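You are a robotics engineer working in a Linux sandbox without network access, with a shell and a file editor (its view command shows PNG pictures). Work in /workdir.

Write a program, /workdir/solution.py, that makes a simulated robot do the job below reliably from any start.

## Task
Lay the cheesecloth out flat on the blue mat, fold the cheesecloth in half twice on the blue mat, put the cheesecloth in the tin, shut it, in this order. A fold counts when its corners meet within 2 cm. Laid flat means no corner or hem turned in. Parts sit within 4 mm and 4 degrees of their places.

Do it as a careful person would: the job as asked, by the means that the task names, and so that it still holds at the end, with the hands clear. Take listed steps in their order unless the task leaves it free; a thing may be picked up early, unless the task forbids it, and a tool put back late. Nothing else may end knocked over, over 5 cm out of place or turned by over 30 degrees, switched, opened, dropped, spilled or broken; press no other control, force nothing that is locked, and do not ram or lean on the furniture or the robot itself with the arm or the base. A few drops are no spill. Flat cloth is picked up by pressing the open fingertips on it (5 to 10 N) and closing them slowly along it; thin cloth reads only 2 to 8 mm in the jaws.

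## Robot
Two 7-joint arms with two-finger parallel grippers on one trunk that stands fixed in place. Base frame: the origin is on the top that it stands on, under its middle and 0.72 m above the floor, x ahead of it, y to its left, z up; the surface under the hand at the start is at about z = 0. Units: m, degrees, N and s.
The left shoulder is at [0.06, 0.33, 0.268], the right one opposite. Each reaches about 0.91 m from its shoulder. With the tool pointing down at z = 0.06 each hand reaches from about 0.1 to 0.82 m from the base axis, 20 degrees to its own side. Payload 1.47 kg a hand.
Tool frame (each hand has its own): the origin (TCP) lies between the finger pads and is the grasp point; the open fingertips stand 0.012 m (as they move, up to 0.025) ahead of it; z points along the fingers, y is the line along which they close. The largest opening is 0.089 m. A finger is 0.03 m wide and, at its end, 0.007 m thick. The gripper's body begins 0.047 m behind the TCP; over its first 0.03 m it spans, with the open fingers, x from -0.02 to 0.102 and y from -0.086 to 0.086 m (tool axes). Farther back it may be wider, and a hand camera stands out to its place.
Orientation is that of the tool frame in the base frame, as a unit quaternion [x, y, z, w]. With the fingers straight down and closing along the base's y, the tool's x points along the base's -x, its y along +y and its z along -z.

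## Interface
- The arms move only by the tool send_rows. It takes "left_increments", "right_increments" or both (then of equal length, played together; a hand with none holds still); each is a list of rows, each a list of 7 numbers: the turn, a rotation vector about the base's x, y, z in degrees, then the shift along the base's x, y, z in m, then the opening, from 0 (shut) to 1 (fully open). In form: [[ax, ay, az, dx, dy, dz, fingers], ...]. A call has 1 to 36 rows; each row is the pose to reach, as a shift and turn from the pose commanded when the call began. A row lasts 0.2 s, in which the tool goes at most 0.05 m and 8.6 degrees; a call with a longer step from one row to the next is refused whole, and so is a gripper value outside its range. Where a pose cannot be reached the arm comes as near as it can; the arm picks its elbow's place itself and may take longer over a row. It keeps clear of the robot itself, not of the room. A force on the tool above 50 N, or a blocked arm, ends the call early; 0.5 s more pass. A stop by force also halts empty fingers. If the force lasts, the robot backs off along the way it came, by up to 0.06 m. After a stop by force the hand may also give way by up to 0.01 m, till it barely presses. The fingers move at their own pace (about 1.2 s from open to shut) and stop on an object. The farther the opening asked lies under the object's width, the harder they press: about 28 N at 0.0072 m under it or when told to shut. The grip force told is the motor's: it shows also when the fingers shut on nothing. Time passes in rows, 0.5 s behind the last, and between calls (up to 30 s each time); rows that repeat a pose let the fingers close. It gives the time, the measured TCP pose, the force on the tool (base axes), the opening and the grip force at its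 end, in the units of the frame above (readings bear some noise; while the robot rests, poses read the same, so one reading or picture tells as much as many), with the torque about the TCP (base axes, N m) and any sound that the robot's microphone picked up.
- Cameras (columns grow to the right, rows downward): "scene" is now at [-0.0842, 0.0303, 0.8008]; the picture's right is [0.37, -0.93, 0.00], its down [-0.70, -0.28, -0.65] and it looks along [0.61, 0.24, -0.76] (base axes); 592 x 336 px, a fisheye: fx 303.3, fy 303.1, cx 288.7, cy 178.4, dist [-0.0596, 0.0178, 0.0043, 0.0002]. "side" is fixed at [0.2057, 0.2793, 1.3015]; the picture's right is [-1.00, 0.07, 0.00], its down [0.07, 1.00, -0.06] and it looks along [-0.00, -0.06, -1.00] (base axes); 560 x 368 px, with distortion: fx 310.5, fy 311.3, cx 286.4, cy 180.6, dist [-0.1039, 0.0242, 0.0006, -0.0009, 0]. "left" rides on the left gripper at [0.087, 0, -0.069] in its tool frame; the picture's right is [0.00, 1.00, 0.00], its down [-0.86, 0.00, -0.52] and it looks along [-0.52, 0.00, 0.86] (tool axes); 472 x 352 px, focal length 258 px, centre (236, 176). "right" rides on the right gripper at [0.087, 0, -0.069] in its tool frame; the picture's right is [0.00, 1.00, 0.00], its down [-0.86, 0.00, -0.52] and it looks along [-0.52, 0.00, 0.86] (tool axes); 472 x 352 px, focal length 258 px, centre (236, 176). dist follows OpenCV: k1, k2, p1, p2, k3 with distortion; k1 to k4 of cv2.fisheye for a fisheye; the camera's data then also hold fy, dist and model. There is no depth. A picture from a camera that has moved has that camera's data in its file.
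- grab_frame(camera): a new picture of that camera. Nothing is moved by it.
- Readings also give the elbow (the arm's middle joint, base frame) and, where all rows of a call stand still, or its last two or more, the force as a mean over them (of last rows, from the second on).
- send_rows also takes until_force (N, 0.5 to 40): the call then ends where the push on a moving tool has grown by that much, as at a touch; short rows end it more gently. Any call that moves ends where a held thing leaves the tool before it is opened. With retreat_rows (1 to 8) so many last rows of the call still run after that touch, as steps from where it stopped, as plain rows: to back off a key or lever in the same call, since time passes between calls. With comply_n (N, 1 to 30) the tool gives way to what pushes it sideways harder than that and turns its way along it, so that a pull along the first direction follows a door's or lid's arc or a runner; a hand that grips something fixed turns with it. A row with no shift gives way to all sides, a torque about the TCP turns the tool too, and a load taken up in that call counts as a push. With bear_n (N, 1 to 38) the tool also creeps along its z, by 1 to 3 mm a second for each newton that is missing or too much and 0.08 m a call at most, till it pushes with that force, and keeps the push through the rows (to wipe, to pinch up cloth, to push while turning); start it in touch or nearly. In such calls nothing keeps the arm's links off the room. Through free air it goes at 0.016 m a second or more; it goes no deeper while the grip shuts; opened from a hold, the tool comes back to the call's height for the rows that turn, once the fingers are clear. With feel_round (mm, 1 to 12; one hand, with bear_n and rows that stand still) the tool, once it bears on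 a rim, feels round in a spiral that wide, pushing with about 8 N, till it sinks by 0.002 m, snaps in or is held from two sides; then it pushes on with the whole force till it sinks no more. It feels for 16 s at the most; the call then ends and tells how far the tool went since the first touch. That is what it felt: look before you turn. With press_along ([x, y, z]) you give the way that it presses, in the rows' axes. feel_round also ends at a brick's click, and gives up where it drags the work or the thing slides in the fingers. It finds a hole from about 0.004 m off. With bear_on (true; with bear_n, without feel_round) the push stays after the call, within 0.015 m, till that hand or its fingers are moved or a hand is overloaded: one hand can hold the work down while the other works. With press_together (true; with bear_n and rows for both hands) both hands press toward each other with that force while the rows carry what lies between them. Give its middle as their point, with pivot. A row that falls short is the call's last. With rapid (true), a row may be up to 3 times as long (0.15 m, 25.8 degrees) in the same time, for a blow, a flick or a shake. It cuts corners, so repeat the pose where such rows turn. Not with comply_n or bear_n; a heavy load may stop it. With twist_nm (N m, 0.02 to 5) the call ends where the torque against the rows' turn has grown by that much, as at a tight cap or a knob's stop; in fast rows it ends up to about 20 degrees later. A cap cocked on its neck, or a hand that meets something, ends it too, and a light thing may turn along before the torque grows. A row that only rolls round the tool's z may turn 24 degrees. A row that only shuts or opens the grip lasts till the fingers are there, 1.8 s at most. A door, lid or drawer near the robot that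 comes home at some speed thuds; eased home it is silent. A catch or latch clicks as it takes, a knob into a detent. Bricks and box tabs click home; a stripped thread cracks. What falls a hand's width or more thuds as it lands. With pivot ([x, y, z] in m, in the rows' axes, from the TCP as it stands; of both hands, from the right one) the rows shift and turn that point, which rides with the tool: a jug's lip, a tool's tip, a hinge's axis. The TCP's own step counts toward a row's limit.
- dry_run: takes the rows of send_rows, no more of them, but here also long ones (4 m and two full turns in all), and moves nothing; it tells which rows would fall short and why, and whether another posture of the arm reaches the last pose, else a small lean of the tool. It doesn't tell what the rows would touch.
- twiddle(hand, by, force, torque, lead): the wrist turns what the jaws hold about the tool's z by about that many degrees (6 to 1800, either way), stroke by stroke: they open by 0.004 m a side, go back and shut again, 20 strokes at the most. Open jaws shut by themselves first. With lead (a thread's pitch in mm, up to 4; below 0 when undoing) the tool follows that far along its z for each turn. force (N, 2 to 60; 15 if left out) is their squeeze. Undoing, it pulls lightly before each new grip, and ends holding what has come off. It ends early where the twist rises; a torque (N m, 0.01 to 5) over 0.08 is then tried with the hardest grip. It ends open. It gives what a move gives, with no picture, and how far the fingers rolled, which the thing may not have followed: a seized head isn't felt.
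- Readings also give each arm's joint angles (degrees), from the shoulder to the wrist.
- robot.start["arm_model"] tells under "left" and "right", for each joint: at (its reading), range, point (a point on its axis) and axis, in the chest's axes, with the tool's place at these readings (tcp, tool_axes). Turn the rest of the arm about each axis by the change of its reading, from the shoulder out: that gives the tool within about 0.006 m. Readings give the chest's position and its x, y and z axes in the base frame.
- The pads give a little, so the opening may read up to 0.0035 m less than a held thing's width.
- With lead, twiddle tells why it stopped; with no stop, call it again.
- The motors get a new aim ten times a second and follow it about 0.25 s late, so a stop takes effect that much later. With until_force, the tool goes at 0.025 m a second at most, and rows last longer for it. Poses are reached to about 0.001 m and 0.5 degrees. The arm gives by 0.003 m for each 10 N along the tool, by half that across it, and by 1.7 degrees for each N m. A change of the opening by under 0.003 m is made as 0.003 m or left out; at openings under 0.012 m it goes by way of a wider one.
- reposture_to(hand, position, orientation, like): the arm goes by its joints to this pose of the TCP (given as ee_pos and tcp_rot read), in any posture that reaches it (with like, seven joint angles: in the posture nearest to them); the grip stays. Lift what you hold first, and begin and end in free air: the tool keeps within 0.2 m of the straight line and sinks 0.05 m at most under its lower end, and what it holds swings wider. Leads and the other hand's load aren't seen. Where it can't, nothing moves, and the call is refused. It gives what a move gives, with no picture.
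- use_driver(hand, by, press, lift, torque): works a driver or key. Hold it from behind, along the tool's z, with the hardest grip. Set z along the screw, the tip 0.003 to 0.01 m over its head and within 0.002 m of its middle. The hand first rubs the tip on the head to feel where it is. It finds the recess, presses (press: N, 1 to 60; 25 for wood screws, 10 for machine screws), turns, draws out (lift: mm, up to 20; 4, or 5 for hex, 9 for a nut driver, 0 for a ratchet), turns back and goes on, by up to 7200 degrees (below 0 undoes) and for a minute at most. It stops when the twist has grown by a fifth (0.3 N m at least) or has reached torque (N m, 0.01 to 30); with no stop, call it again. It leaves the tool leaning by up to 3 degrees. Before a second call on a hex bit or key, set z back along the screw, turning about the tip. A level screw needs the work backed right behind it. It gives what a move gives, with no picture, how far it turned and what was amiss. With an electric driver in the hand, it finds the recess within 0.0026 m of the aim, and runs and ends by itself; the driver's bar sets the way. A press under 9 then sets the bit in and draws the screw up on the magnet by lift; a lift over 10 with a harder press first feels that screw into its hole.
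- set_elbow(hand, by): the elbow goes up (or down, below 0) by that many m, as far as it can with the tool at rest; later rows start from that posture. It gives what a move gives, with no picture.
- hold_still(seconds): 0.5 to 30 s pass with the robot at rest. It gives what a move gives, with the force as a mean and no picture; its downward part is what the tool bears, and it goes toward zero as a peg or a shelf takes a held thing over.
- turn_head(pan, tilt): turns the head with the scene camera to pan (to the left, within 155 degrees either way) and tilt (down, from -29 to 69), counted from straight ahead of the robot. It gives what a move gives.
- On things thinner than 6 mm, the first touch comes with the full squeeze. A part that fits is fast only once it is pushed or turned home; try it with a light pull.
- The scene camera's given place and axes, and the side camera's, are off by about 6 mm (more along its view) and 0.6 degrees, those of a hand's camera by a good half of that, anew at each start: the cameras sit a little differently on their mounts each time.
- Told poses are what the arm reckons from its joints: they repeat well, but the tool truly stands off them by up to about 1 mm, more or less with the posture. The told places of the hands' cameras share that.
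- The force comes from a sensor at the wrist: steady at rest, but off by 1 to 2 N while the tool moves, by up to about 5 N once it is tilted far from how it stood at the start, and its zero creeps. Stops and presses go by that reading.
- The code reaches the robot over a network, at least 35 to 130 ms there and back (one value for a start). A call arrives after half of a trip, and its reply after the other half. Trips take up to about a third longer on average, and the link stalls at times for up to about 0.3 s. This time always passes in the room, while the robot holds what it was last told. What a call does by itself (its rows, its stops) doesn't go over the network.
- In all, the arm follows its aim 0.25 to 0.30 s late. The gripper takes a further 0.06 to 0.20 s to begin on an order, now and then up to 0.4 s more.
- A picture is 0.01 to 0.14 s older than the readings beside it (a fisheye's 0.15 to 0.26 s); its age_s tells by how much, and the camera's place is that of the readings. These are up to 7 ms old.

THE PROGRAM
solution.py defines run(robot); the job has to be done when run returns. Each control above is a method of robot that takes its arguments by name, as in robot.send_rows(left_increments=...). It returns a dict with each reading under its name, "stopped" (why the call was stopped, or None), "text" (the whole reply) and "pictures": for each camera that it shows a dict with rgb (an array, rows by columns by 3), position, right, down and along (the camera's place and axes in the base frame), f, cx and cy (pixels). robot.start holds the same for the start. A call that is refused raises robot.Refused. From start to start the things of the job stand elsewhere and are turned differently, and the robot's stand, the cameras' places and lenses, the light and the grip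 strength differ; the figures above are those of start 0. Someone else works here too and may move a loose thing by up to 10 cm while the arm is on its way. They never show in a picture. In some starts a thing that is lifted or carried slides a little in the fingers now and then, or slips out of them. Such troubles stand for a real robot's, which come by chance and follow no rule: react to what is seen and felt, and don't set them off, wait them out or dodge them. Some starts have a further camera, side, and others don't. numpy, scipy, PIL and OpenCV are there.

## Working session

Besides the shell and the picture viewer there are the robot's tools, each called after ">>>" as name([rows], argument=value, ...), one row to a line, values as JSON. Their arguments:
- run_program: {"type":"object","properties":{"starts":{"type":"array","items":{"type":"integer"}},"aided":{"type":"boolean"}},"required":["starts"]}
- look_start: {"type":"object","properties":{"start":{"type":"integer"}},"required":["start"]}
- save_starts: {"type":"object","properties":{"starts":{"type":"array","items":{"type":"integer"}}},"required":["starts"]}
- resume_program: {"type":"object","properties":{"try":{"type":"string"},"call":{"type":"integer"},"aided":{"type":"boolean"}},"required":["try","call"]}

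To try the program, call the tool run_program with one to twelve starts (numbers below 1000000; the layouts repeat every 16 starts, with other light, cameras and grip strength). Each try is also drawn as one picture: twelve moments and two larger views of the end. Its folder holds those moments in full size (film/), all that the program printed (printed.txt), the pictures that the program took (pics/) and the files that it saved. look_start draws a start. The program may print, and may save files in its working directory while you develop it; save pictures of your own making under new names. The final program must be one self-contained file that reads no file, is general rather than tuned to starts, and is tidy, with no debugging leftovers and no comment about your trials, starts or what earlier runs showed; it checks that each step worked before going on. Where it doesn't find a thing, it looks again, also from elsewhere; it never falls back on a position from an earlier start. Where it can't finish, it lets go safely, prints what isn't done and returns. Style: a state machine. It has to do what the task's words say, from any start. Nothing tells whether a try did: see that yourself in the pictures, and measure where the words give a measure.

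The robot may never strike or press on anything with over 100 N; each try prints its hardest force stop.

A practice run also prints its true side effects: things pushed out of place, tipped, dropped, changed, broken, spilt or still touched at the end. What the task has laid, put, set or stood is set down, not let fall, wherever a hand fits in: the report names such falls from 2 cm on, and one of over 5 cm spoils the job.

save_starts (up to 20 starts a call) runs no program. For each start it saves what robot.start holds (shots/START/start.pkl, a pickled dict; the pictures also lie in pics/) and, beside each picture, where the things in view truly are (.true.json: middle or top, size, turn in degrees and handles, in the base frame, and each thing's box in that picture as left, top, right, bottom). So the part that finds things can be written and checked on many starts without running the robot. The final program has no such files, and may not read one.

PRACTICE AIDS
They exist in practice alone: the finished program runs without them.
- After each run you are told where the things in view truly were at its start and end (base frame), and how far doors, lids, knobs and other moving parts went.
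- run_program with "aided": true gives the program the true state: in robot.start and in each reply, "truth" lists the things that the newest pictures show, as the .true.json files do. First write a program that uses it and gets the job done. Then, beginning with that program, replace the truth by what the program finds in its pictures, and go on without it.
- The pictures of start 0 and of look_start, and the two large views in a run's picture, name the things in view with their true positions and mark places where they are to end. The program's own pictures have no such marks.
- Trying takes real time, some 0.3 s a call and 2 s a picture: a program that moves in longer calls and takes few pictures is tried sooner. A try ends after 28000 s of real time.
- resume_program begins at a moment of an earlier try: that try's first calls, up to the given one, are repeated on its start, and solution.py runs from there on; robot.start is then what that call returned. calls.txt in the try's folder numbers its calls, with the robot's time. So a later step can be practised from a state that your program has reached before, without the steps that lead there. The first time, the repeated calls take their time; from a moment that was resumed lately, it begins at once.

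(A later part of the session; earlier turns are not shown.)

```bash
cd /workdir; sed -n '421,$p' src/d_job.py; cat src/z_dev.py src/x21.py src/x20.py
```

```text
    def lay(self):
        """With two neighbouring corners held: lets the cloth hang, then draws it over the table's edge onto the mat."""
        body, fingers, scene, ahead = self.body, self.fingers, self.scene, unit(0)
        foot, drop, beyond = SHOULDER['left'], CLOTH_SIDE - 0.02, scene.edge_x + 0.04
        end, y = max(scene.mat_high[0] - 0.022 - drop, foot[0] + 0.08), scene.mat_low[1] + 0.175
        beside_foot = math.sqrt(max(0, 0.104 ** 2 - (end - foot[0]) ** 2))
        if abs(y + HEM_SPAN / 2 - foot[1]) < beside_foot:
            y = foot[1] + beside_foot - HEM_SPAN / 2
        yaws = {h: fingers.yaw_for(h, -45 * sign, (0.25, y + 0.11 * sign), (beyond, y + 0.11 * sign)) for h, sign in SIDES.items()}
        here = {hand: body.pose(hand) for hand in HANDS}
        span = min(length(here['left'].tips - here['right'].tips), CLOTH_SIDE - 0.11)
        hang = fingers.abreast(scene.edge_x - 0.08, y - 0.05, 0.29, span, yaws, ahead)
        fingers.carry({h: body.eased(h, (2 * here[h].tips + hang[h].tips) / 3 + 0.06 * UP, (2 * here[h].yaw + yaws[h]) / 3)
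                       for h in HANDS}, hang)
        span = fingers.stretch(0.10) - 0.006
        if abs(span - HEM_SPAN) > 0.025:
            raise Setback('the hands do not hold the ends of one hem')

        def at(x, z):
            return fingers.abreast(x, y, z, span, yaws, ahead)

        fingers.carry(at(beyond, drop + 0.035), at(beyond, drop - 0.035), wait=2)
        fingers.carry(at(scene.edge_x - 0.07, 0.11), at(end + 0.08, 0.045), at(end + 0.02, 0.028), speed=0.12)
        fingers.carry({h: pose.moved(0.014 * math.sin(math.radians(length(pose.lean))) * UP)
                       for h, pose in at(end, MAT_TOP + 0.006).items()}, speed=0.05)
        self.stage, self.cloth_at, self.mends = LAID, np.array([end + drop / 2, y]), 0
        fingers.rub({h: unit(-90 * sign) for h, sign in SIDES.items()}, 0.0, PINCH, 3)
        body.withdraw(HANDS)
        return self.assess

    def mend(self):
        """Kneads the place where the laid cloth falls short of a square; that rolls out a corner or a hem that is turned in."""
        cloth, box, (place, lack) = self.cloth, self.cloth.box(), self.cloth.bluntest()
        axes, self.mends = (unit(box.yaw), unit(box.yaw + 90)), self.mends + 1
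        out = direction(sum(axis * np.sign(axis @ lack) for axis in axes if abs(axis @ lack) > 0.45 * length(lack)))
        if length(lack) < 0.015:
            out = axes[1] * np.sign(axes[1] @ unit(-45)) * (1 if self.mends < 4 else -1)
            place = cloth.rim(box.middle, out)
        edge = cloth.rim(place + unit(heading(out) + 90) * np.clip(0.15 * cross(out, cloth.middle - place), -0.016, 0.016), out)
        hand = 'right' if place[1] < box.middle[1] else 'left'
        self.body.park(OTHER[hand])
        self.fingers.knead(hand, edge - 0.075 * out, out, [0.75, 0.15, 0.95])
        return self.assess

    # ---- folding

    def fold_once(self):
        """Lifts the cloth by its middle line, so that both halves hang together, and lays them down one on the other."""
        fingers, scene, ahead = self.fingers, self.scene, unit(0)
        tips = self.square_tips()
        middles = {h: tips[far] + direction(tips[near] - tips[far]) * 0.146 for h, near, far in (('left', 0, 3), ('right', 1, 2))}
        across = direction(middles['left'] - middles['right'])
        along = unit(heading(across) - 90)
        self.body.park('right')
        if not fingers.pinch({h: Spot(self.cloth.rim(middles[h], sign * across) - sign * across * PINCH_IN, along, -90, heading(along))
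                              for h, sign in SIDES.items()}):
            raise Setback('a hem was missed')
        self.stage, y = FOLDED_ONCE, scene.mat_low[1] + 0.175
        x, middle_x = min(scene.mat_high[0], 0.47) + 0.05, max(tips[:, 0].mean(), 0.3)
        yaws = {h: fingers.yaw_for(h, 0, (middle_x, y + 0.14 * sign), (x, y + 0.14 * sign)) for h, sign in SIDES.items()}
        fingers.carry(fingers.abreast(middle_x, y, 0.16, CLOTH_SIDE - 0.05, yaws, ahead), speed=0.12)
        span = fingers.stretch(0.06) - 0.008
        fingers.carry(fingers.abreast(x, y, 0.155, span, yaws, ahead), wait=2)
        fingers.carry(*(fingers.abreast(x - back, y, z, span, yaws, ahead) for back, z in ((0.06, 0.105), (0.16, 0.04), (0.2, 0.015))),
                      speed=0.1)
        fingers.let_go(HANDS)
        self.cloth_at = np.array([x - 0.145, y])
        return self.assess

    def fold_twice(self):
        """Turns the strip's right end over onto its left end, the left hand at its far corner and the right hand at its near one.
        The hands lean apart, which keeps the arms clear of each other."""
        body, fingers, scene, box = self.body, self.fingers, self.scene, self.cloth.box()
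        along = unit(90 + wrap(box.yaw - 90, 180))
        ahead, flap = unit(heading(along) - 90), (STRIP_TAKE + 0.002) * along
        right_end, left_end = self.cloth.rim(box.middle, -along), self.cloth.rim(box.middle, along)
        far, near = self.cloth.by_corner(right_end, -along, ahead, 0.017), self.cloth.by_corner(right_end, -along, -ahead, 0.012)
        target = self.cloth.by_corner(left_end, along, ahead, 0.015)
        body.go('left', body.eased('left', [*(far + 0.2 * along), 0.1], -180))
        down = fingers.scoop({'left': Spot(far, along, -180, 90), 'right': Spot(near, along, 0, 90)}, {'right': 14 * ahead})
        fingers.check_layers(down, along, 0.008, 0.55, -along)
        start, beside = down['left'].tips[:2], (down['right'].tips - down['left'].tips)[:2] @ ahead * ahead

        def at(place, z, left_pitch, right_pitch, opening=0.0):
            """Both hands, with the left one's right fingertip at the place."""
            poses = {'left': Pose.tips_at([*place, z], down['left'].yaw, left_pitch * along - 4 * ahead),
                     'right': Pose.tips_at([*(place + beside), z + 0.005], down['right'].yaw, right_pitch * along + 13 * ahead)}
            return {h: pose.moved(pose.rot.apply([0, -SIDES[h] * opening * JAW / 2, 0])) for h, pose in poses.items()}

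        self.stage, self.cloth_at, self.loose_end = FOLDED_TWICE, target - 0.075 * along - 0.06 * ahead, target
        landing = target - flap
        fingers.carry(at((start + landing) / 2, 0.085, -10, 8), at(landing - 0.05 * along, 0.07, -12, 12), speed=0.1)
        cloth = scene.cloth('left', scene.camera('left'))
        with suppress(Setback):
            seen = cloth.by_corner(target, along, ahead, 0.015) if cloth else target
            target = seen if length(seen - target) < 0.02 else target
        landing, openings = target - flap, np.array([0.12, 0.24, 0.36, 0.45, 0.45])
        fingers.carry(at(landing - 0.01 * along, 0.04, -8, 14), at(landing, 0.014, 0, 15), speed=0.08, wait=1)
        body.play({h: [at(landing, 0.014, 9 * o, 15 + 11 * o, o)[h] for o in openings] for h in HANDS}, dict.fromkeys(HANDS, openings))
        body.move(at(target + 0.012 * along, 0.012, 4, 22, 0.45), speed=0.04)
        body.move(at(target + 0.006 * along, 0.06, 0, 22, 0.45))
        body.move({'right': body.pose('right').moved([0, -0.25, 0.04])}, may_lean=True)
        fingers.smooth(target + 0.012 * ahead, direction(along + ahead), 30)
        return self.assess

    # ---- the tin

    def stow(self):
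        """Takes the packet by its four loose corners, so that none can shift, and lays it down along the tin's diagonal."""
        body, fingers, scene, box = self.body, self.fingers, self.scene, self.cloth.box()
        self.tin = scene.find_tin(self.tin)
        out = unit(wrap(box.yaw, 90) + 45)
        down = fingers.gather(box, out, self.cloth.rim(box.corner_toward(out), out))
        fingers.check_layers(down, -out, 0.02, 0.8)
        here, self.loose_end = down['left'], None
        fingers.carry({'left': body.eased('left', [*(here.tips[:2] - out * 0.1), 0.245], here.yaw)}, speed=0.1)

        def over_tin(offset, z, lean=-10):
            way, yaw = unit(self.tin.yaw + 45), here.yaw + wrap(self.tin.yaw + 45 - heading(out))
            return {'left': body.eased('left', [*(self.tin.middle + way * offset), z], yaw, lean=lean * way, spare=0.4)}

        for offset in (-0.04, -0.08, 0.0, -0.04):
            fingers.carry(over_tin(offset, 0.265, 15), speed=0.12, wait=1)
            last, self.tin = self.tin, scene.follow_tin(scene.camera('left'), self.tin) or self.tin
            if self.tin is not last and length(self.tin.middle - last.middle) < 0.01:
                break
        else:
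            raise Setback('the tin is not in sight')
        fingers.carry(over_tin(-0.095, 0.257), speed=0.12, wait=3)
        fingers.carry(*(over_tin(*step) for step in ((-0.095, 0.202), (-0.06, 0.152), (0.01, 0.075), (0.045, 0.04), (0.057, 0.014))), speed=0.08)
        fingers.release(['left'], 0.8)
        self.stage, diagonal = STOWED, unit(self.tin.yaw + 45)
        fingers.smooth(self.tin.middle + diagonal * 0.088, diagonal, 15)
        return self.check_stowed

    def check_stowed(self):
        scene = self.scene
        self.tin = scene.find_tin(self.tin)
        cloth = scene.cloth_in_tin(scene.camera('left'), self.tin)
        box = cloth and cloth.box()
        if not cloth or cloth.area < 0.9 * box.length * box.width or box.width < CLOTH_SIDE / 2 - 0.02 or cloth.crease() > 0.02:
            self.stage = HEAP
            raise Setback('the packet does not lie folded in the tin')
        self.stage = STOWED
        return self.take_lid

    def fetch_back(self):
        """Brings a cloth that lies badly in or on the tin back to the table."""
        body, fingers, scene = self.body, self.fingers, self.scene
        self.stage = HEAP
        body.park('right')
        tin = self.tin = scene.find_tin(self.tin)
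        cloth = scene.cloth_in_tin(scene.camera('left'), tin)
        if cloth is None:
            raise Setback('the cloth is not in sight')
        place = tin.middle + np.clip(cloth.middle - tin.middle, -0.04, 0.04)
        if not fingers.pinch({'left': Spot(place, unit(tin.yaw + 90), -180, 0)}):
            raise Setback('the cloth was missed')
        self.cloth_at = np.array([scene.edge_x - 0.17, scene.mat_low[1] + 0.05])
        fingers.carry(*({'left': body.eased('left', p, -180)} for p in ([*place, 0.33], [*self.cloth_at, 0.33], [*self.cloth_at, 0.03])))
        fingers.let_go(['left'])
        return self.assess

    def take_lid(self):
        """Feels down to the lid astride its handle and grips that."""
        body, scene = self.body, self.scene
        lid = self.lid = scene.find_lid(self.lid)
        yaw = -155 + wrap(lid.yaw + 155, 180)
        pose = body.eased('left', [*lid.middle, lid.top], yaw, unit(yaw), spare=0.1)
        body.hover({'left': pose}, 0.45, 0.06)
        bars = scene.bars(scene.shelf_view(scene.camera('left'), lid.top + 0.02))
        if not any(abs(cross(bar.middle - lid.middle, unit(lid.yaw))) < 0.006 and length(bar.middle - lid.middle) < 0.02 for bar in bars):
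            raise Setback('the lid is not where it was')
        body.move({'left': pose.moved(0.012 * UP)}, speed=0.1)
        if not body.move({'left': pose.moved(-0.016 * UP)}, speed=0.02, until_force=4):
            raise Setback('the lid was not felt')
        body.move({'left': body.pose('left').moved(0.005 * UP)})
        body.set_grips({'left': 0.0})
        if not 0.006 < body.gap('left') < 0.02:
            body.set_grips({'left': 0.45})
            raise Setback('the handle was missed')
        self.lid_hold = body.pose('left').tips[2] - (lid.top if self.covers(lid) else LID_TOP), pose.lean @ unit(yaw)
        if self.covers(lid):
            raise Setback('the lid has to be put on anew')
        self.lid_place = replace(lid, yaw=yaw)
        return self.shut

    def covers(self, lid):
        return self.lid_place is not None and length(lid.middle - self.tin.middle) < TIN_SIDE - 0.02

    def lid_pose(self, middle, yaw, top):
        """The pose that has the held lid level at that place."""
        above, lean = self.lid_hold
        return Pose.tips_at([*middle, top + above], yaw, unit(yaw) * lean)

    def carry_lid(self, middle, yaw, top):
        """Takes the lid over the tin's rim to a place and lowers it till it touches; tells whether it got as low as it should."""
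        body, here, high = self.body, self.body.pose('left'), LID_SHUT + 0.035
        between = (here.tips[:2] + middle) / 2 + [0, 0.12 * length(here.tips[:2] - middle)]
        body.move({'left': [self.lid_pose(here.tips[:2], here.yaw, high), self.lid_pose(between, (here.yaw + yaw) / 2, high),
                            self.lid_pose(middle, yaw, high), self.lid_pose(middle, yaw, top + 0.024)]}, speed=0.12)
        if body.gap('left') < 0.006:
            raise Setback('the lid has slipped out')
        body.move({'left': self.lid_pose(middle, yaw, top - 0.008)}, speed=0.02, until_force=6)
        return body.pose('left').tips[2] - self.lid_hold[0] < top + 0.005

    def let_lid_go(self):
        self.body.set_grips({'left': 0.45})
        self.lid_hold = None
        self.body.withdraw(['left'])

    def shut(self):
        body, tin = self.body, self.tin
        yaw = (-90 if body.pose('left').yaw > -200 else -270) + tin.yaw
        if not self.carry_lid(tin.middle, yaw, LID_SHUT):
            raise Setback('the lid does not go down over the rim')
        self.lid = replace(self.lid, middle=tin.middle)
        self.let_lid_go()
        return self.check_shut

    def check_shut(self):
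        lid = self.lid = self.scene.find_lid(self.lid)
        if not self.covers(lid):
            return self.check_stowed
        if length(lid.middle - self.tin.middle) > 0.005 or abs(wrap(lid.yaw - self.tin.yaw, 90)) > 3 or lid.top > LID_SHUT + 0.007:
            return self.take_lid
        self.stage = SHUT
        print('The cloth lies folded in the shut tin.')
        return None

    # ---- setbacks

    def free_hands(self):
        """Sets down what the hands hold and lifts them clear."""
        body, fingers = self.body, self.fingers
        holding = [hand for hand in HANDS if fingers.holds(hand)]
        for hand in HANDS:
            if hand not in holding and (body.pose(hand).tips[2] < 0.12 or body.close_together()):
                body.withdraw([hand])
        if self.lid_hold:
            if holding:
                self.carry_lid(self.lid_place.middle, self.lid_place.yaw, LID_TOP)
                self.lid = self.lid_place
            self.let_lid_go()
        elif holding:
            for hand in set(HANDS) - set(holding):
                if body.pose(hand).tips[2] > 0.05:
                    body.park(hand)
            here = {hand: body.pose(hand) for hand in holding}
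            middle = np.mean([pose.tips for pose in here.values()], axis=0)
            low = middle[2] < 0.04 and middle[0] < self.scene.edge_x and middle[1] < self.scene.mat_high[1]
            place = middle[:2] if low else np.array([self.scene.edge_x - 0.16, np.clip(middle[1], -0.1, self.scene.mat_low[1] + 0.15)])
            heights = [0.015] if low else [max(middle[2], 0.2), 0.03]
            body.move({h: [body.eased(h, [*(p.tips[:2] - middle[:2] + place), z], p.yaw, lean=p.lean * body.close_together())
                           for z in heights] for h, p in here.items()},
                      may_lean=True)
            self.cloth_at = place
            fingers.let_go(holding)

    def free_hands_plainly(self):
        """The last resort, which no limit of the arms' postures bars: over the table, down to a touch, open, and up."""
        body = self.body
        for hand in HANDS:
            if self.fingers.holds(hand):
                here = body.pose(hand)
                over = here.moved([min(0, self.scene.edge_x - 0.1 - here.tips[0]), 0, 0])
                body.play(body.route({hand: [over, over.moved((0.015 - here.tips[2]) * UP)]}, 0.1, 38), until_force=6)
                body.set_grips({hand: 0.45})
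        self.lid_hold = None
        body.play(body.route({h: body.pose(h).moved(max(0, 0.15 - body.pose(h).tips[2]) * UP) for h in HANDS}, 0.15, 38))

    def clear(self):
        try:
            self.free_hands()
        except Setback as setback:
            print(f'free_hands: {setback}')
            self.free_hands_plainly()

    def recover(self):
        self.clear()
        if not self.surveyed:
            return self.survey
        return self.assess if self.stage < STOWED else self.check_shut

    def give_up(self):
        print('Not done: ' + ', '.join(STEPS[self.stage:]))
        with suppress(Setback):
            self.clear()
        return None


def run(robot):
    Job(robot).run()


import time, pickle, os, traceback, builtins, re, functools
np.set_printoptions(precision=4, suppress=True, linewidth=200)
T0 = time.time()
def log(*a):
    with open('log.txt', 'a') as F: builtins.print(*a, file=F)
def print(*a):
    log('PRINT', *a); builtins.print(*a)
def start_no(): return int(re.search(r'start(\d+)', os.getcwd()).group(1))
def truth(body, name, key=None):
    for t in body.now.get('truth') or []:
        if t['name'] == name and (key is None or key in t): return t
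STATE = ['']
_call = Body.call
_n = [0]
def call(self, control, **a):
    t = self.now['time']
    r = _call(self, control, **a)
    extra = [l[:200] for l in r['text'].split('\n') if l and not l.startswith(('time', 'left_', 'right_', 'chest', 'head', 'right joints', 'left joints', 'taken', 'hardest', 'stops so'))]
    who = '<'.join(f.name for f in traceback.extract_stack()[-2:-8:-1] if f.name not in ('play', '<module>', 'wrapped', 'run'))
    with open('moves.txt', 'a') as F:
        builtins.print(f"{self.now['time']:.1f} +{self.now['time']-t:.1f} {control} {who}", *[f"| {h[0]} {self.pose(h).tips} {self.pose(h).yaw:.0f} {self.pose(h).lean.round(0)} g{self.gap(h)*1e3:.1f} J{np.array(self.joints(h)).round(0).astype(int).tolist()} F{self.now[h+'_ft_force']}" for h in HANDS if h + '_increments' in a or a.get('hand') == h], *extra, file=F)
    if extra and control != 'dry_run' and 'as much as was asked' not in str(extra): log(f"{self.now['time']:.1f} note", extra)
    if control == 'grab_frame':
        _n[0] += 1
        job = JOB[0]
        extra = dict(mount=job.scene.mount.get(a['camera']), wood=job.scene.wood.get(a['camera']), edge_x=job.scene.edge_x, mat=(job.scene.mat_low, job.scene.mat_high))
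        pickle.dump((r['pictures'][a['camera']], {k: v for k, v in self.now.items() if k not in ('pictures', 'arm_model')}, extra), open(f"p{_n[0]:03d}_{STATE[0]}_{a['camera']}.pkl", 'wb'))
        c = truth(self, 'cheesecloth') or {}
        l, t = truth(self, 'tin lid') or {}, truth(self, 'tin', 'centre') or {}
        if STATE[0] in ('take_lid', 'shut', 'check_shut') or 'lid' in STATE[0]: log(f"{self.now['time']:.1f} pic {_n[0]} {STATE[0]} lid {l.get('centre')} {l.get('yaw')} {l.get('tilt')} tin {t.get('centre')} {t.get('yaw')}")
        elif STATE[0] != 'survey': log(f"{self.now['time']:.1f} pic {_n[0]} {STATE[0]} own {c.get('own_corners')} open {c.get('lies_open')} top {c.get('top_z')}")
    return r
Body.call = call
JOB = [None]
Corner.__repr__ = lambda s: f'C({s.tip} ang {s.angle:.0f} out {heading(s.out):.0f} run {s.runs[0]*1e3:.0f},{s.runs[1]*1e3:.0f} sc {s.score:.2f})'
Box.__repr__ = lambda s: f'B({s.middle} yaw {s.yaw:.1f} {s.length:.4f} x {s.width:.4f} top {s.top:.4f})'
def hook(cls, name, before=None, after=None):
    f = getattr(cls, name)
    @functools.wraps(f)
    def wrapped(self, *a, **k):
        if before: before(self, *a)
        r = f(self, *a, **k)
        if after: after(self, r, *a)
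        return r
    setattr(cls, name, wrapped)
def snap(tag, cam):
    s = STATE[0]; STATE[0] = tag; JOB[0].body.picture(cam); STATE[0] = s
for _name in ('survey assess take_heap draw_out take_trailing_corner halve take_side_corner lay mend fold_once fold_twice stow check_stowed fetch_back take_lid shut check_shut recover give_up').split():
    def _b(self, _name=_name): STATE[0] = _name; log(f"{self.body.now['time']:.1f} == {_name} (stage {self.stage}; call {len(open('moves.txt').readlines()) if os.path.exists('moves.txt') else 0})")
    if hasattr(Job, _name): hook(Job, _name, _b)
def _cloth(self, c, *a):
    if c is None: return log('     no cloth')
    b = c.box(); y = wrap(b.yaw, 90); tips = np.array([c.tip_toward(unit(y + t)) for t in (135, -135, -45, 45)])
    log(f'     {b} fill {c.area/b.length/b.width:.3f} sight {c.in_sight.mean():.2f} sides {np.linalg.norm(tips - np.roll(tips, 1, 0), axis=1).round(3)}')
    if JOB[0].stage == HEAP:
        for x in c.corners[:3]: log('    ', x)
hook(Scene, 'cloth', after=_cloth); hook(Scene, 'cloth_in_tin', after=_cloth)
hook(Scene, 'calibrate', after=lambda s, r, h, *a: log('     calib', h, r, (s.mount[h][:3] * 1e3).round(1), np.degrees(s.mount[h][3:]).round(2), 'wood', round(s.wood[h], 3), 'edge', s.edge_x))
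hook(Scene, 'spot_tin', after=lambda s, r, *a: log('     tin', r)); hook(Scene, 'spot_lid', after=lambda s, r, *a: log('     lid', r))
hook(Fingers, 'stretch', after=lambda s, r, *a: log(f'     span {r:.3f}'))
hook(Fingers, 'pinch', after=lambda s, r, spots: log('     pinch', {h: s.body.gap(h) for h in spots}))
hook(Fingers, 'scoop', after=lambda s, r, *a: [log('     scoop', s.body.gap(h), h, p.tips) for h, p in r.items()])
hook(Body, 'apart', after=lambda s, r, rows: (lambda m: m < 0.05 and log(f'     room {m:.3f}'))(min(l.room_to(r_) for l, r_ in zip(*(rows.get(h, [s.pose(h)] * len(next(iter(rows.values())))) for h in HANDS)))))
hook(Job, '__init__', after=lambda s, r, *a: (JOB.__setitem__(0, s), setup(s)))
_run = run
def run(robot):
    try: _run(robot)
    except Exception: log(traceback.format_exc()); print(traceback.format_exc()[-400:])
    print(STATE, round(time.time() - T0))
exec(open('/workdir/src/z_exp.py').read())
N = start_no()
def setup(job):
    rec = job.recover
    def recover():
        return None if time.time() - T0 > 1300 else rec()
    job.recover = recover
    if N % 4: job.take_lid = lambda: None
def late(): return STATE[0] in ('fold_twice', 'stow')
hook(Job, 'fold_twice', before=lambda s: own('strip'), after=lambda s, r: own('folded'))
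hook(Fingers, 'smooth', before=lambda s, *a: own('presmooth'))
hook(Fingers, 'rub', after=lambda s, r, ways, a, b, *_: (late() or STATE[0] == 'mend') and own('rub ' + ''.join(h[0] for h in ways)))
hook(Fingers, 'carry', after=lambda s, r, *a: late() and own('carry'))
hook(Fingers, 'release', after=lambda s, r, *a: STATE[0] in ('fold_once', 'fold_twice', 'stow') and own('freed'))
hook(Job, 'check_stowed', before=lambda s: own('stowed'))
hook(Scene, 'follow_tin', after=lambda s, r, *a: log('     follow', r))
hook(Cloth, 'crease', after=lambda s, r: log(f'     crease {r:.3f} blunt {length(s.bluntest()[1]):.3f}'))
exec(open('/workdir/src/z_exp.py').read())
def shot(tag):
    b = JOB[0].body; r = b.robot.grab_frame(camera='scene'); cv2.imwrite(f's_{tag}.png', r['pictures']['scene']['rgb'][..., ::-1])
def into_tin(self, out, take, lean, letgo):
    body, fingers, scene = self.body, self.fingers, self.scene
    here = body.pose('left'); drop = CLOTH_SIDE / math.sqrt(2) + 0.005 - take
    def over_tin(offset, z, lean):
        diagonal, yaw = unit(self.tin.yaw + 45), here.yaw + wrap(self.tin.yaw + 45 - heading(out))
        return {'left': body.eased('left', [*(self.tin.middle + diagonal * offset), z], yaw, lean=-lean * diagonal, spare=0.4)}
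    end, diagonal = 0.095 - take, unit(self.tin.yaw + 45)
    fingers.carry(over_tin(-0.095, drop + 0.08, lean), speed=0.12, wait=3); own('over', True); shot('over')
    fingers.carry(*(over_tin(offset, z, lean) for offset, z in ((-0.095, drop + 0.025), (-0.06, drop - 0.025), (end - 0.047, 0.075), (end - 0.012, 0.04), (end, 0.014))), speed=0.08); own('land')
    letgo(diagonal); own('freed', True)
    yaw = wrist_yaw('left', self.tin.middle, self.tin.yaw - 225)
    body.move({'left': body.pose('left').moved(0.045 * UP)})
    pose = body.eased('left', [*(self.tin.middle + diagonal * 0.04), 0.013], yaw, lean=3 * diagonal, spare=0.4)
    body.move({'left': pose.moved(0.045 * UP)}, grips={'left': 0.0}, wait=2); body.move({'left': pose}, speed=0.05)
    fingers.rub({'left': -diagonal}, 0.0, 0.55, 10, lambda opening: np.interp(opening, [0.45, 0.55], [0, 6])); own('stroked')
    body.move({'left': body.pose('left').moved(0.03 * UP)}); own('smoothed', True)
    pose = body.eased('left', [*(self.tin.middle + diagonal * 0.078), 0.012], yaw, spare=0.4)
    body.move({'left': pose.moved(0.035 * UP).moved([*(-0.02 * diagonal), 0])}, grips={'left': 0.1}, wait=2); body.move({'left': pose}, speed=0.05)
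    body.play({'left': [pose] * 12}, bear_n=36); own('pressed')
    body.withdraw(['left']); scene.look('left', self.tin.middle, 0.3); own('end')
def astride(self, d):
    body, fingers, scene, box = self.body, self.fingers, self.scene, self.cloth.box()
    out = unit(wrap(box.yaw, 90) + 45); tip = box.corner_toward(out)
    yaw = wrist_yaw('left', tip, heading(out) + 180)
    pose = Pose.tips_at([*(tip - out * d), MAT_TOP + 0.008], yaw)
    body.hover({'left': pose}, 1.0); own('hover', True)
    body.move({'left': pose}, speed=0.1)
    fingers.rub({'left': np.zeros(2)}, 1.0, 0.5, 10); own('half', True)
    fingers.rub({'left': np.zeros(2)}, 0.5, 0.0, 10); own('shut', True); shot('shut')
    here = body.pose('left')
    fingers.carry({'left': here.moved([*(-0.005 * out), 0.02])}, {'left': here.moved([*(-0.04 * out), 0.055])}, speed=0.1); own('peek', True)
    fingers.carry({'left': body.eased('left', [*(here.tips[:2] - out * 0.1), 0.245], here.yaw)}, speed=0.1); own('lifted'); shot('lifted')
    into_tin(self, out, d + 0.015, 10, lambda diagonal: fingers.release(['left'], 0.8))
def pushed(self, L):
    body, fingers, scene, box = self.body, self.fingers, self.scene, self.cloth.box()
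    ahead = unit(wrap(box.yaw, 90)); near = self.cloth.rim(box.middle, -ahead); far = self.cloth.rim(box.middle, ahead)
    pose = fingers.on_edge(body.eased('left', [*(near - ahead * 0.012), MAT_TOP + 0.012], -180 + heading(ahead), ahead, spare=0.3))
    body.hover({'left': pose}, 1.0); body.move({'left': pose}, speed=0.1)
    here = body.pose('left'); by = scene.edge_x + 0.035 - far[0] + 0.007
    body.play({'left': [here] * 3}, bear_n=6)
    for k in range(2):
        here = body.pose('left')
        body.play(body.route({'left': here.moved([by / 2, 0, 0])}, 0.04, 38), bear_n=6); own('push', True)
    body.withdraw(['left']); scene.look('left', box.middle + [by, 0], 0.28, [-180]); own('pushed'); shot('pushed')
    c = np.array(truth(body, 'cheesecloth')['own_corners']); tip = c[0]
    if tip[0] < scene.edge_x + 0.02: return
    out = unit(45); yaw = wrist_yaw('left', tip, -225)
    def at(inward, z): return Pose.tips_at([*(tip[:2] - out * inward), z], yaw, -out * L)
    body.go('left', at(-0.03, 0.12))
    body.move({'left': [at(-0.03, 0.0), at(0.022, -0.002)]}, grips={'left': 0.6}, speed=0.1); own('ready', True); shot('ready')
    fingers.rub
    body.play({'left': [at(0.022, -0.002 + 0.002 * k) for k in range(6)]}, {'left': np.array([0.45, 0.3, 0.15, 0, 0, 0])}); body.set_grips({'left': 0.0}); own('shut', True); shot('shut')
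    fingers.carry({'left': at(0.03, 0.05)}, {'left': body.eased('left', [*(tip[:2] - out * 0.12), 0.245], yaw, lean=-25 * out)}, speed=0.1); own('lifted'); shot('lifted')
    into_tin(self, out, 0.025, 25, lambda diagonal: fingers.release(['left'], 0.45, diagonal))
def _run(robot):
    job = self = resumed(robot, '035'); job.stage = FOLDED_TWICE; STATE[0] = 'x'
    job.body.call('turn_head', pan=35, tilt=50)
    V = 'CAB'[RUN % 3]; log('RES', V)
    try:
        self.tin = Box(np.array([0.402, 0.59]), 0, TIN_SIDE, TIN_SIDE)
        job.cloth = job.find_cloth(); own('packet')
        pushed(job, 60) if V == 'A' else astride(job, 0.024 if V == 'B' else 0.012)
    finally:
        os.system('sh /workdir/dev/res.sh . | cut -c1-130 >> printed.txt')
```

```bash
cd /workdir; cat src/z_exp.py src/z_resume.py; cat dev/res.sh; ls dev; ls runs | tail -15; cat dev/t24.py; cat dev/mock.py
```

```text
exec(open('/workdir/src/z_resume.py').read())
RUN = int(os.environ.get('RUNV') or re.search(r'/(\d+)_start', os.getcwd()).group(1))
def setup(job): pass
def own(tag, pic=False):
    job = JOB[0]
    if pic: snap(tag, 'left')
    c = np.array(truth(job.body, 'cheesecloth')['own_corners']); p = job.body.pose('left').tips
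    D = c[:, None] - c
    log('RES', tag, 'hand', p.round(3), c[0], ((c[1:] - c[0]) * 1e3).round().astype(int).tolist(), '2D %.0f 3D %.0f' % (np.linalg.norm(D[..., :2], axis=2).max() * 1e3, np.linalg.norm(D, axis=2).max() * 1e3), 'g', job.body.gap('left'), job.body.gap('right'), job.body.now['left_ft_force'][2], job.body.now['left_ft_torque'])

import glob
def resumed(robot, tag):
    """fills in what a resumed start lacks; gives the saved calibration"""
    n = start_no(); first = pickle.load(open(f'/workdir/shots/{n if os.path.exists(f"/workdir/shots/{n}") else n % 16}/start.pkl', 'rb'))
    pk = {f: pickle.load(open(f, 'rb')) for f in sorted(glob.glob(f'/workdir/runs/{tag}_start{n}/p0*.pkl')) if 'survey' not in f}
    t = robot.start.get('time')
    now = min((p[1] for p in pk.values()), key=lambda x: abs(x['time'] - t))
    for k, v in {**first, **now}.items(): robot.start.setdefault(k, v)
    job = Job(robot); s = job.scene
    for f, p in pk.items():
        h = f[:-4].split('_')[-1]; s.mount[h], s.wood[h], s.edge_x, (s.mat_low, s.mat_high) = p[2]['mount'], p[2]['wood'], p[2]['edge_x'], p[2]['mat']
    job.surveyed = True; job.body.elbow_limit = s.mat_high[0] - 0.58
    job.cloth_at = np.array(truth(job.body, 'cheesecloth')['centre'][:2]) if truth(job.body, 'cheesecloth') else (s.mat_low + s.mat_high) / 2
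    return job
def spread(body):
    c = np.array(truth(body, 'cheesecloth')['own_corners']); d = np.linalg.norm(c[:, None] - c, axis=2).max()
    return f'spread {d*1e3:.0f} rel {((c - c[c[:, 2].argmin()]) * 1e3).round().astype(int).tolist()}'
for d in "$@"; do echo "=== $d"; grep -E "^RES|^PRINT [a-z_]+:" $d/log.txt | sed -E -e 's/hand \[[^]]*\] \[[^]]* (0\.[0-9]+) *\]/z\1/' -e 's/ -?[0-9.]+ \[[^]]*\]$//' -e 's/^RES //' -e 's/, /,/g' ; done
base.py
brief.sh
draw.py
e1.py
e2.py
e3.py
e4.py
e5.py
e6.py
e7.py
kin.py
lib.py
load.py
mock.py
mockx.py
mont.py
ov.py
res.sh
seq.py
t1.py
t10.py
t11.py
t12.py
t13.py
t14.py
t15.py
t16.py
t17.py
t18.py
t19.py
t2.py
t20.py
t21.py
t22.py
t23.py
t24.py
t25.py
t26.py
t27.py
t3.py
t30.py
t4.py
t5.py
t6.py
t7.py
t8.py
t9.py
vis.py
046_start165
047_start165
048_start165
049_start221
049_start222
049_start223
049_start224
049_start225
049_start226
049_start227
049_start228
049_start229
049_start230
049_start231
049_start232
from load import *
for d in sorted(sum((glob.glob(f'/workdir/runs/{g}') for g in sys.argv[1:]),[])):
    L=open(d+'/log.txt').read().split('\n'); out=[]
    ow=lambda l: np.array(eval(re.search(r'own (\[\[.*\]\])',l).group(1)))
    for tag,pat in (('== fold_twice','assess own ['),('== check_stowed','check_stowed own [')):
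        i=[k for k,l in enumerate(L) if tag in l]
        k=i and [k for k in range(i[0],len(L)) if pat in L[k]]
        if k:
            c=ow(L[k[0]]); D=c[:,None]-c
            out.append('%-44s 2D %3.0f 3D %3.0f'%(str(((c[1:]-c[0])*1e3).round().astype(int).tolist()).replace(' ',''),np.linalg.norm(D[...,:2],axis=2).max()*1e3,np.linalg.norm(D,axis=2).max()*1e3))
    print(d[14:],' | '.join(out))
"""kinematic stand-in for the robot: draws rough pictures, checks that the program runs"""
import sys,pickle,os,numpy as np,glob,json,types,cv2
from scipy.spatial.transform import Rotation
src=open('/workdir/solution.py').read()
n=int(sys.argv[1]); os.makedirs(f'/tmp/mock/000_start{n}',exist_ok=True); os.chdir(f'/tmp/mock/000_start{n}')
for f in glob.glob('*'): os.remove(f)
mod=types.ModuleType('sol'); sys.modules['sol']=mod; G=mod.__dict__; exec(src,G)
T={}
for f in glob.glob(f'/workdir/shots/{n%16}/pics/*.true.json'):
    for t in json.load(open(f))['things']: T.setdefault(t['name'],{}).update(t)
U=G['unit']; m=np.array(T['blue mat']['top'][:2]); far=m[0]+0.19
tin=m+[0.077,0.34]
LID={'c':np.array(T['tin lid']['centre'][:2]) if 'tin lid' in T else np.array([0.05,0.62]),'yaw':T.get('tin lid',{}).get('yaw',30),'top':0.018}
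class R:
    class Refused(Exception): pass
    def __init__(s):
        s.start=pickle.load(open(f'/workdir/shots/{n%16}/start.pkl','rb')); s.start['truth']=[{'name':'cheesecloth','own_corners':[[*(tin+0.07),0.01]]*4,'centre':[0,0,0]}]
        s.now=dict(s.start); s.m={h:G['ArmModel'](h,s.start['arm_model'][h],np.array(s.start['chest position'])) for h in G['HANDS']}
    def rep(s,dt,stopped=None): s.now['time']+=dt; return {**s.now,'text':'','stopped':stopped,'pictures':{}}
    def set(s,h,p,r,like=None):
        P=types.SimpleNamespace(pos=p,rot=r); s.now[h+'_joint angles']=s.m[h].solve(like or s.now[h+'_joint angles'],P,8)[0].tolist()
        s.now[h+'_ee_pos']=p.tolist(); s.now[h+'_tcp_rot']=r.as_quat().tolist()
    def send_rows(s,**a):
        st=G['STATE'][0]; stopped=None
        for h in G['HANDS']:
            rows=a.get(h+'_increments')
            if not rows: continue
            if 'until_force' in a: rows=rows[:max(1,len(rows)*(1 if st=='lay' else 2)//3)]; stopped='touch'
            assert len(rows)<=36; p0=np.array(s.now[h+'_ee_pos']); r0=Rotation.from_quat(s.now[h+'_tcp_rot']); last=(p0,r0)
            for row in rows:
                p,r=p0+row[3:6],Rotation.from_rotvec(row[:3],degrees=True)*r0
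                assert np.linalg.norm(p-last[0])<=0.05 and np.degrees((r*last[1].inv()).magnitude())<=8.6 and 0<=row[6]<=1,row
                s.set(h,p,r); last=(p,r); s.now[h+'_finger_gap']=max(0.011 if st in('take_lid','shut') else 0.003,row[6]*0.0887)
            k=len(rows)
        return s.rep(k*0.2+0.6,stopped)
    def hold_still(s,seconds): return s.rep(seconds)
    def reposture_to(s,hand,position,orientation,like): s.set(hand,np.array(position),Rotation.from_quat(orientation),like); return s.rep(3)
    def grab_frame(s,camera):
        r=s.rep(0.1); job=G['JOB'][0]; st=G['STATE'][0]
        rot=Rotation.from_quat(s.now[camera+'_tcp_rot']); cam=dict(position=np.array(s.now[camera+'_ee_pos'])+rot.apply([0.087,0,-0.069]),right=rot.apply([0,1,0]),down=rot.apply([-0.856,0,-0.517]),along=rot.apply([-0.517,0,0.856]),f=258.4,cx=236,cy=176)
        v,u=np.mgrid[:352*2,:472*2]; px=np.c_[u.ravel(),v.ravel()]/2-0.25; img=np.zeros((len(px),3),np.uint8); img[:]=(120,120,125)
        def poly(p,c,z=0.003):
            q=G['on_level'](cam,px,z); p=np.array(p); s_=np.array([G['cross'](b-a,q-a) for a,b in zip(p,np.roll(p,-1,0))])
            img[((s_>0).all(0)|(s_<0).all(0))]=c
        sq=np.array([[1,1],[-1,1],[-1,-1],[1,-1]]); rs=lambda c,y,a,b: c+(sq*[a,b])@np.array([U(y),U(y+90)])
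        poly(rs([far+.03-1,0],0,1,2),(170,140,95),0); poly(m+sq*[0.19,0.2],(55,85,150))
        x=np.clip(far-0.12,0.32,0.38); A=np.array(T['cheesecloth']['own_corners'][3][:2]); d=G['heading'](A-T['cheesecloth']['centre'][:2])
        c=np.array([max(far-0.022-0.149,0.16+0.125),m[1]-0.025])
        shape={'take_trailing_corner':np.array([[x,-0.27],[x+0.09,0.0],[x,0.09],[x-0.09,0]]),
          'take_side_corner':np.array([[far,-0.21],[far,0.18],[far-0.21,-0.02]])}.get(st)
        if shape is None: shape=[np.array([A,A+0.11*U(d+135),A+0.2*U(d+160),A+0.22*U(d+180),A+0.2*U(d+200),A+0.11*U(d+225)]),c+sq*0.149,[min(far,.47)-.088,c[1]]+sq*[0.077,0.149],[min(far,.47)-.095,m[1]-0.08]+sq*0.076,0][min(job.stage,3)]
        intin=st in('check_stowed','take_lid','shut','check_shut')
        if not intin and not (st in('fold_twice','stow') and s.now['left_finger_gap']<0.01 and (st=='stow' or job.stage==2)): poly(shape,(190,180,140),0.004)
        poly(tin+sq*0.107,(175,178,185),0.05)
        if intin: poly(tin+sq*0.076,(190,180,140),0.014)
        L=LID if st!='check_shut' else {'c':tin,'yaw':90,'top':0.053}
        poly(rs(L['c'],L['yaw'],.112,.112),(175,178,185),L['top']); poly(rs(L['c'],L['yaw'],.04,.007),(30,70,160),L['top']+0.02)
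        cam['rgb']=cv2.resize(img.reshape(704,944,3),(472,352),interpolation=cv2.INTER_AREA); r['pictures']={camera:cam}
        return r
G['run'](R())
```

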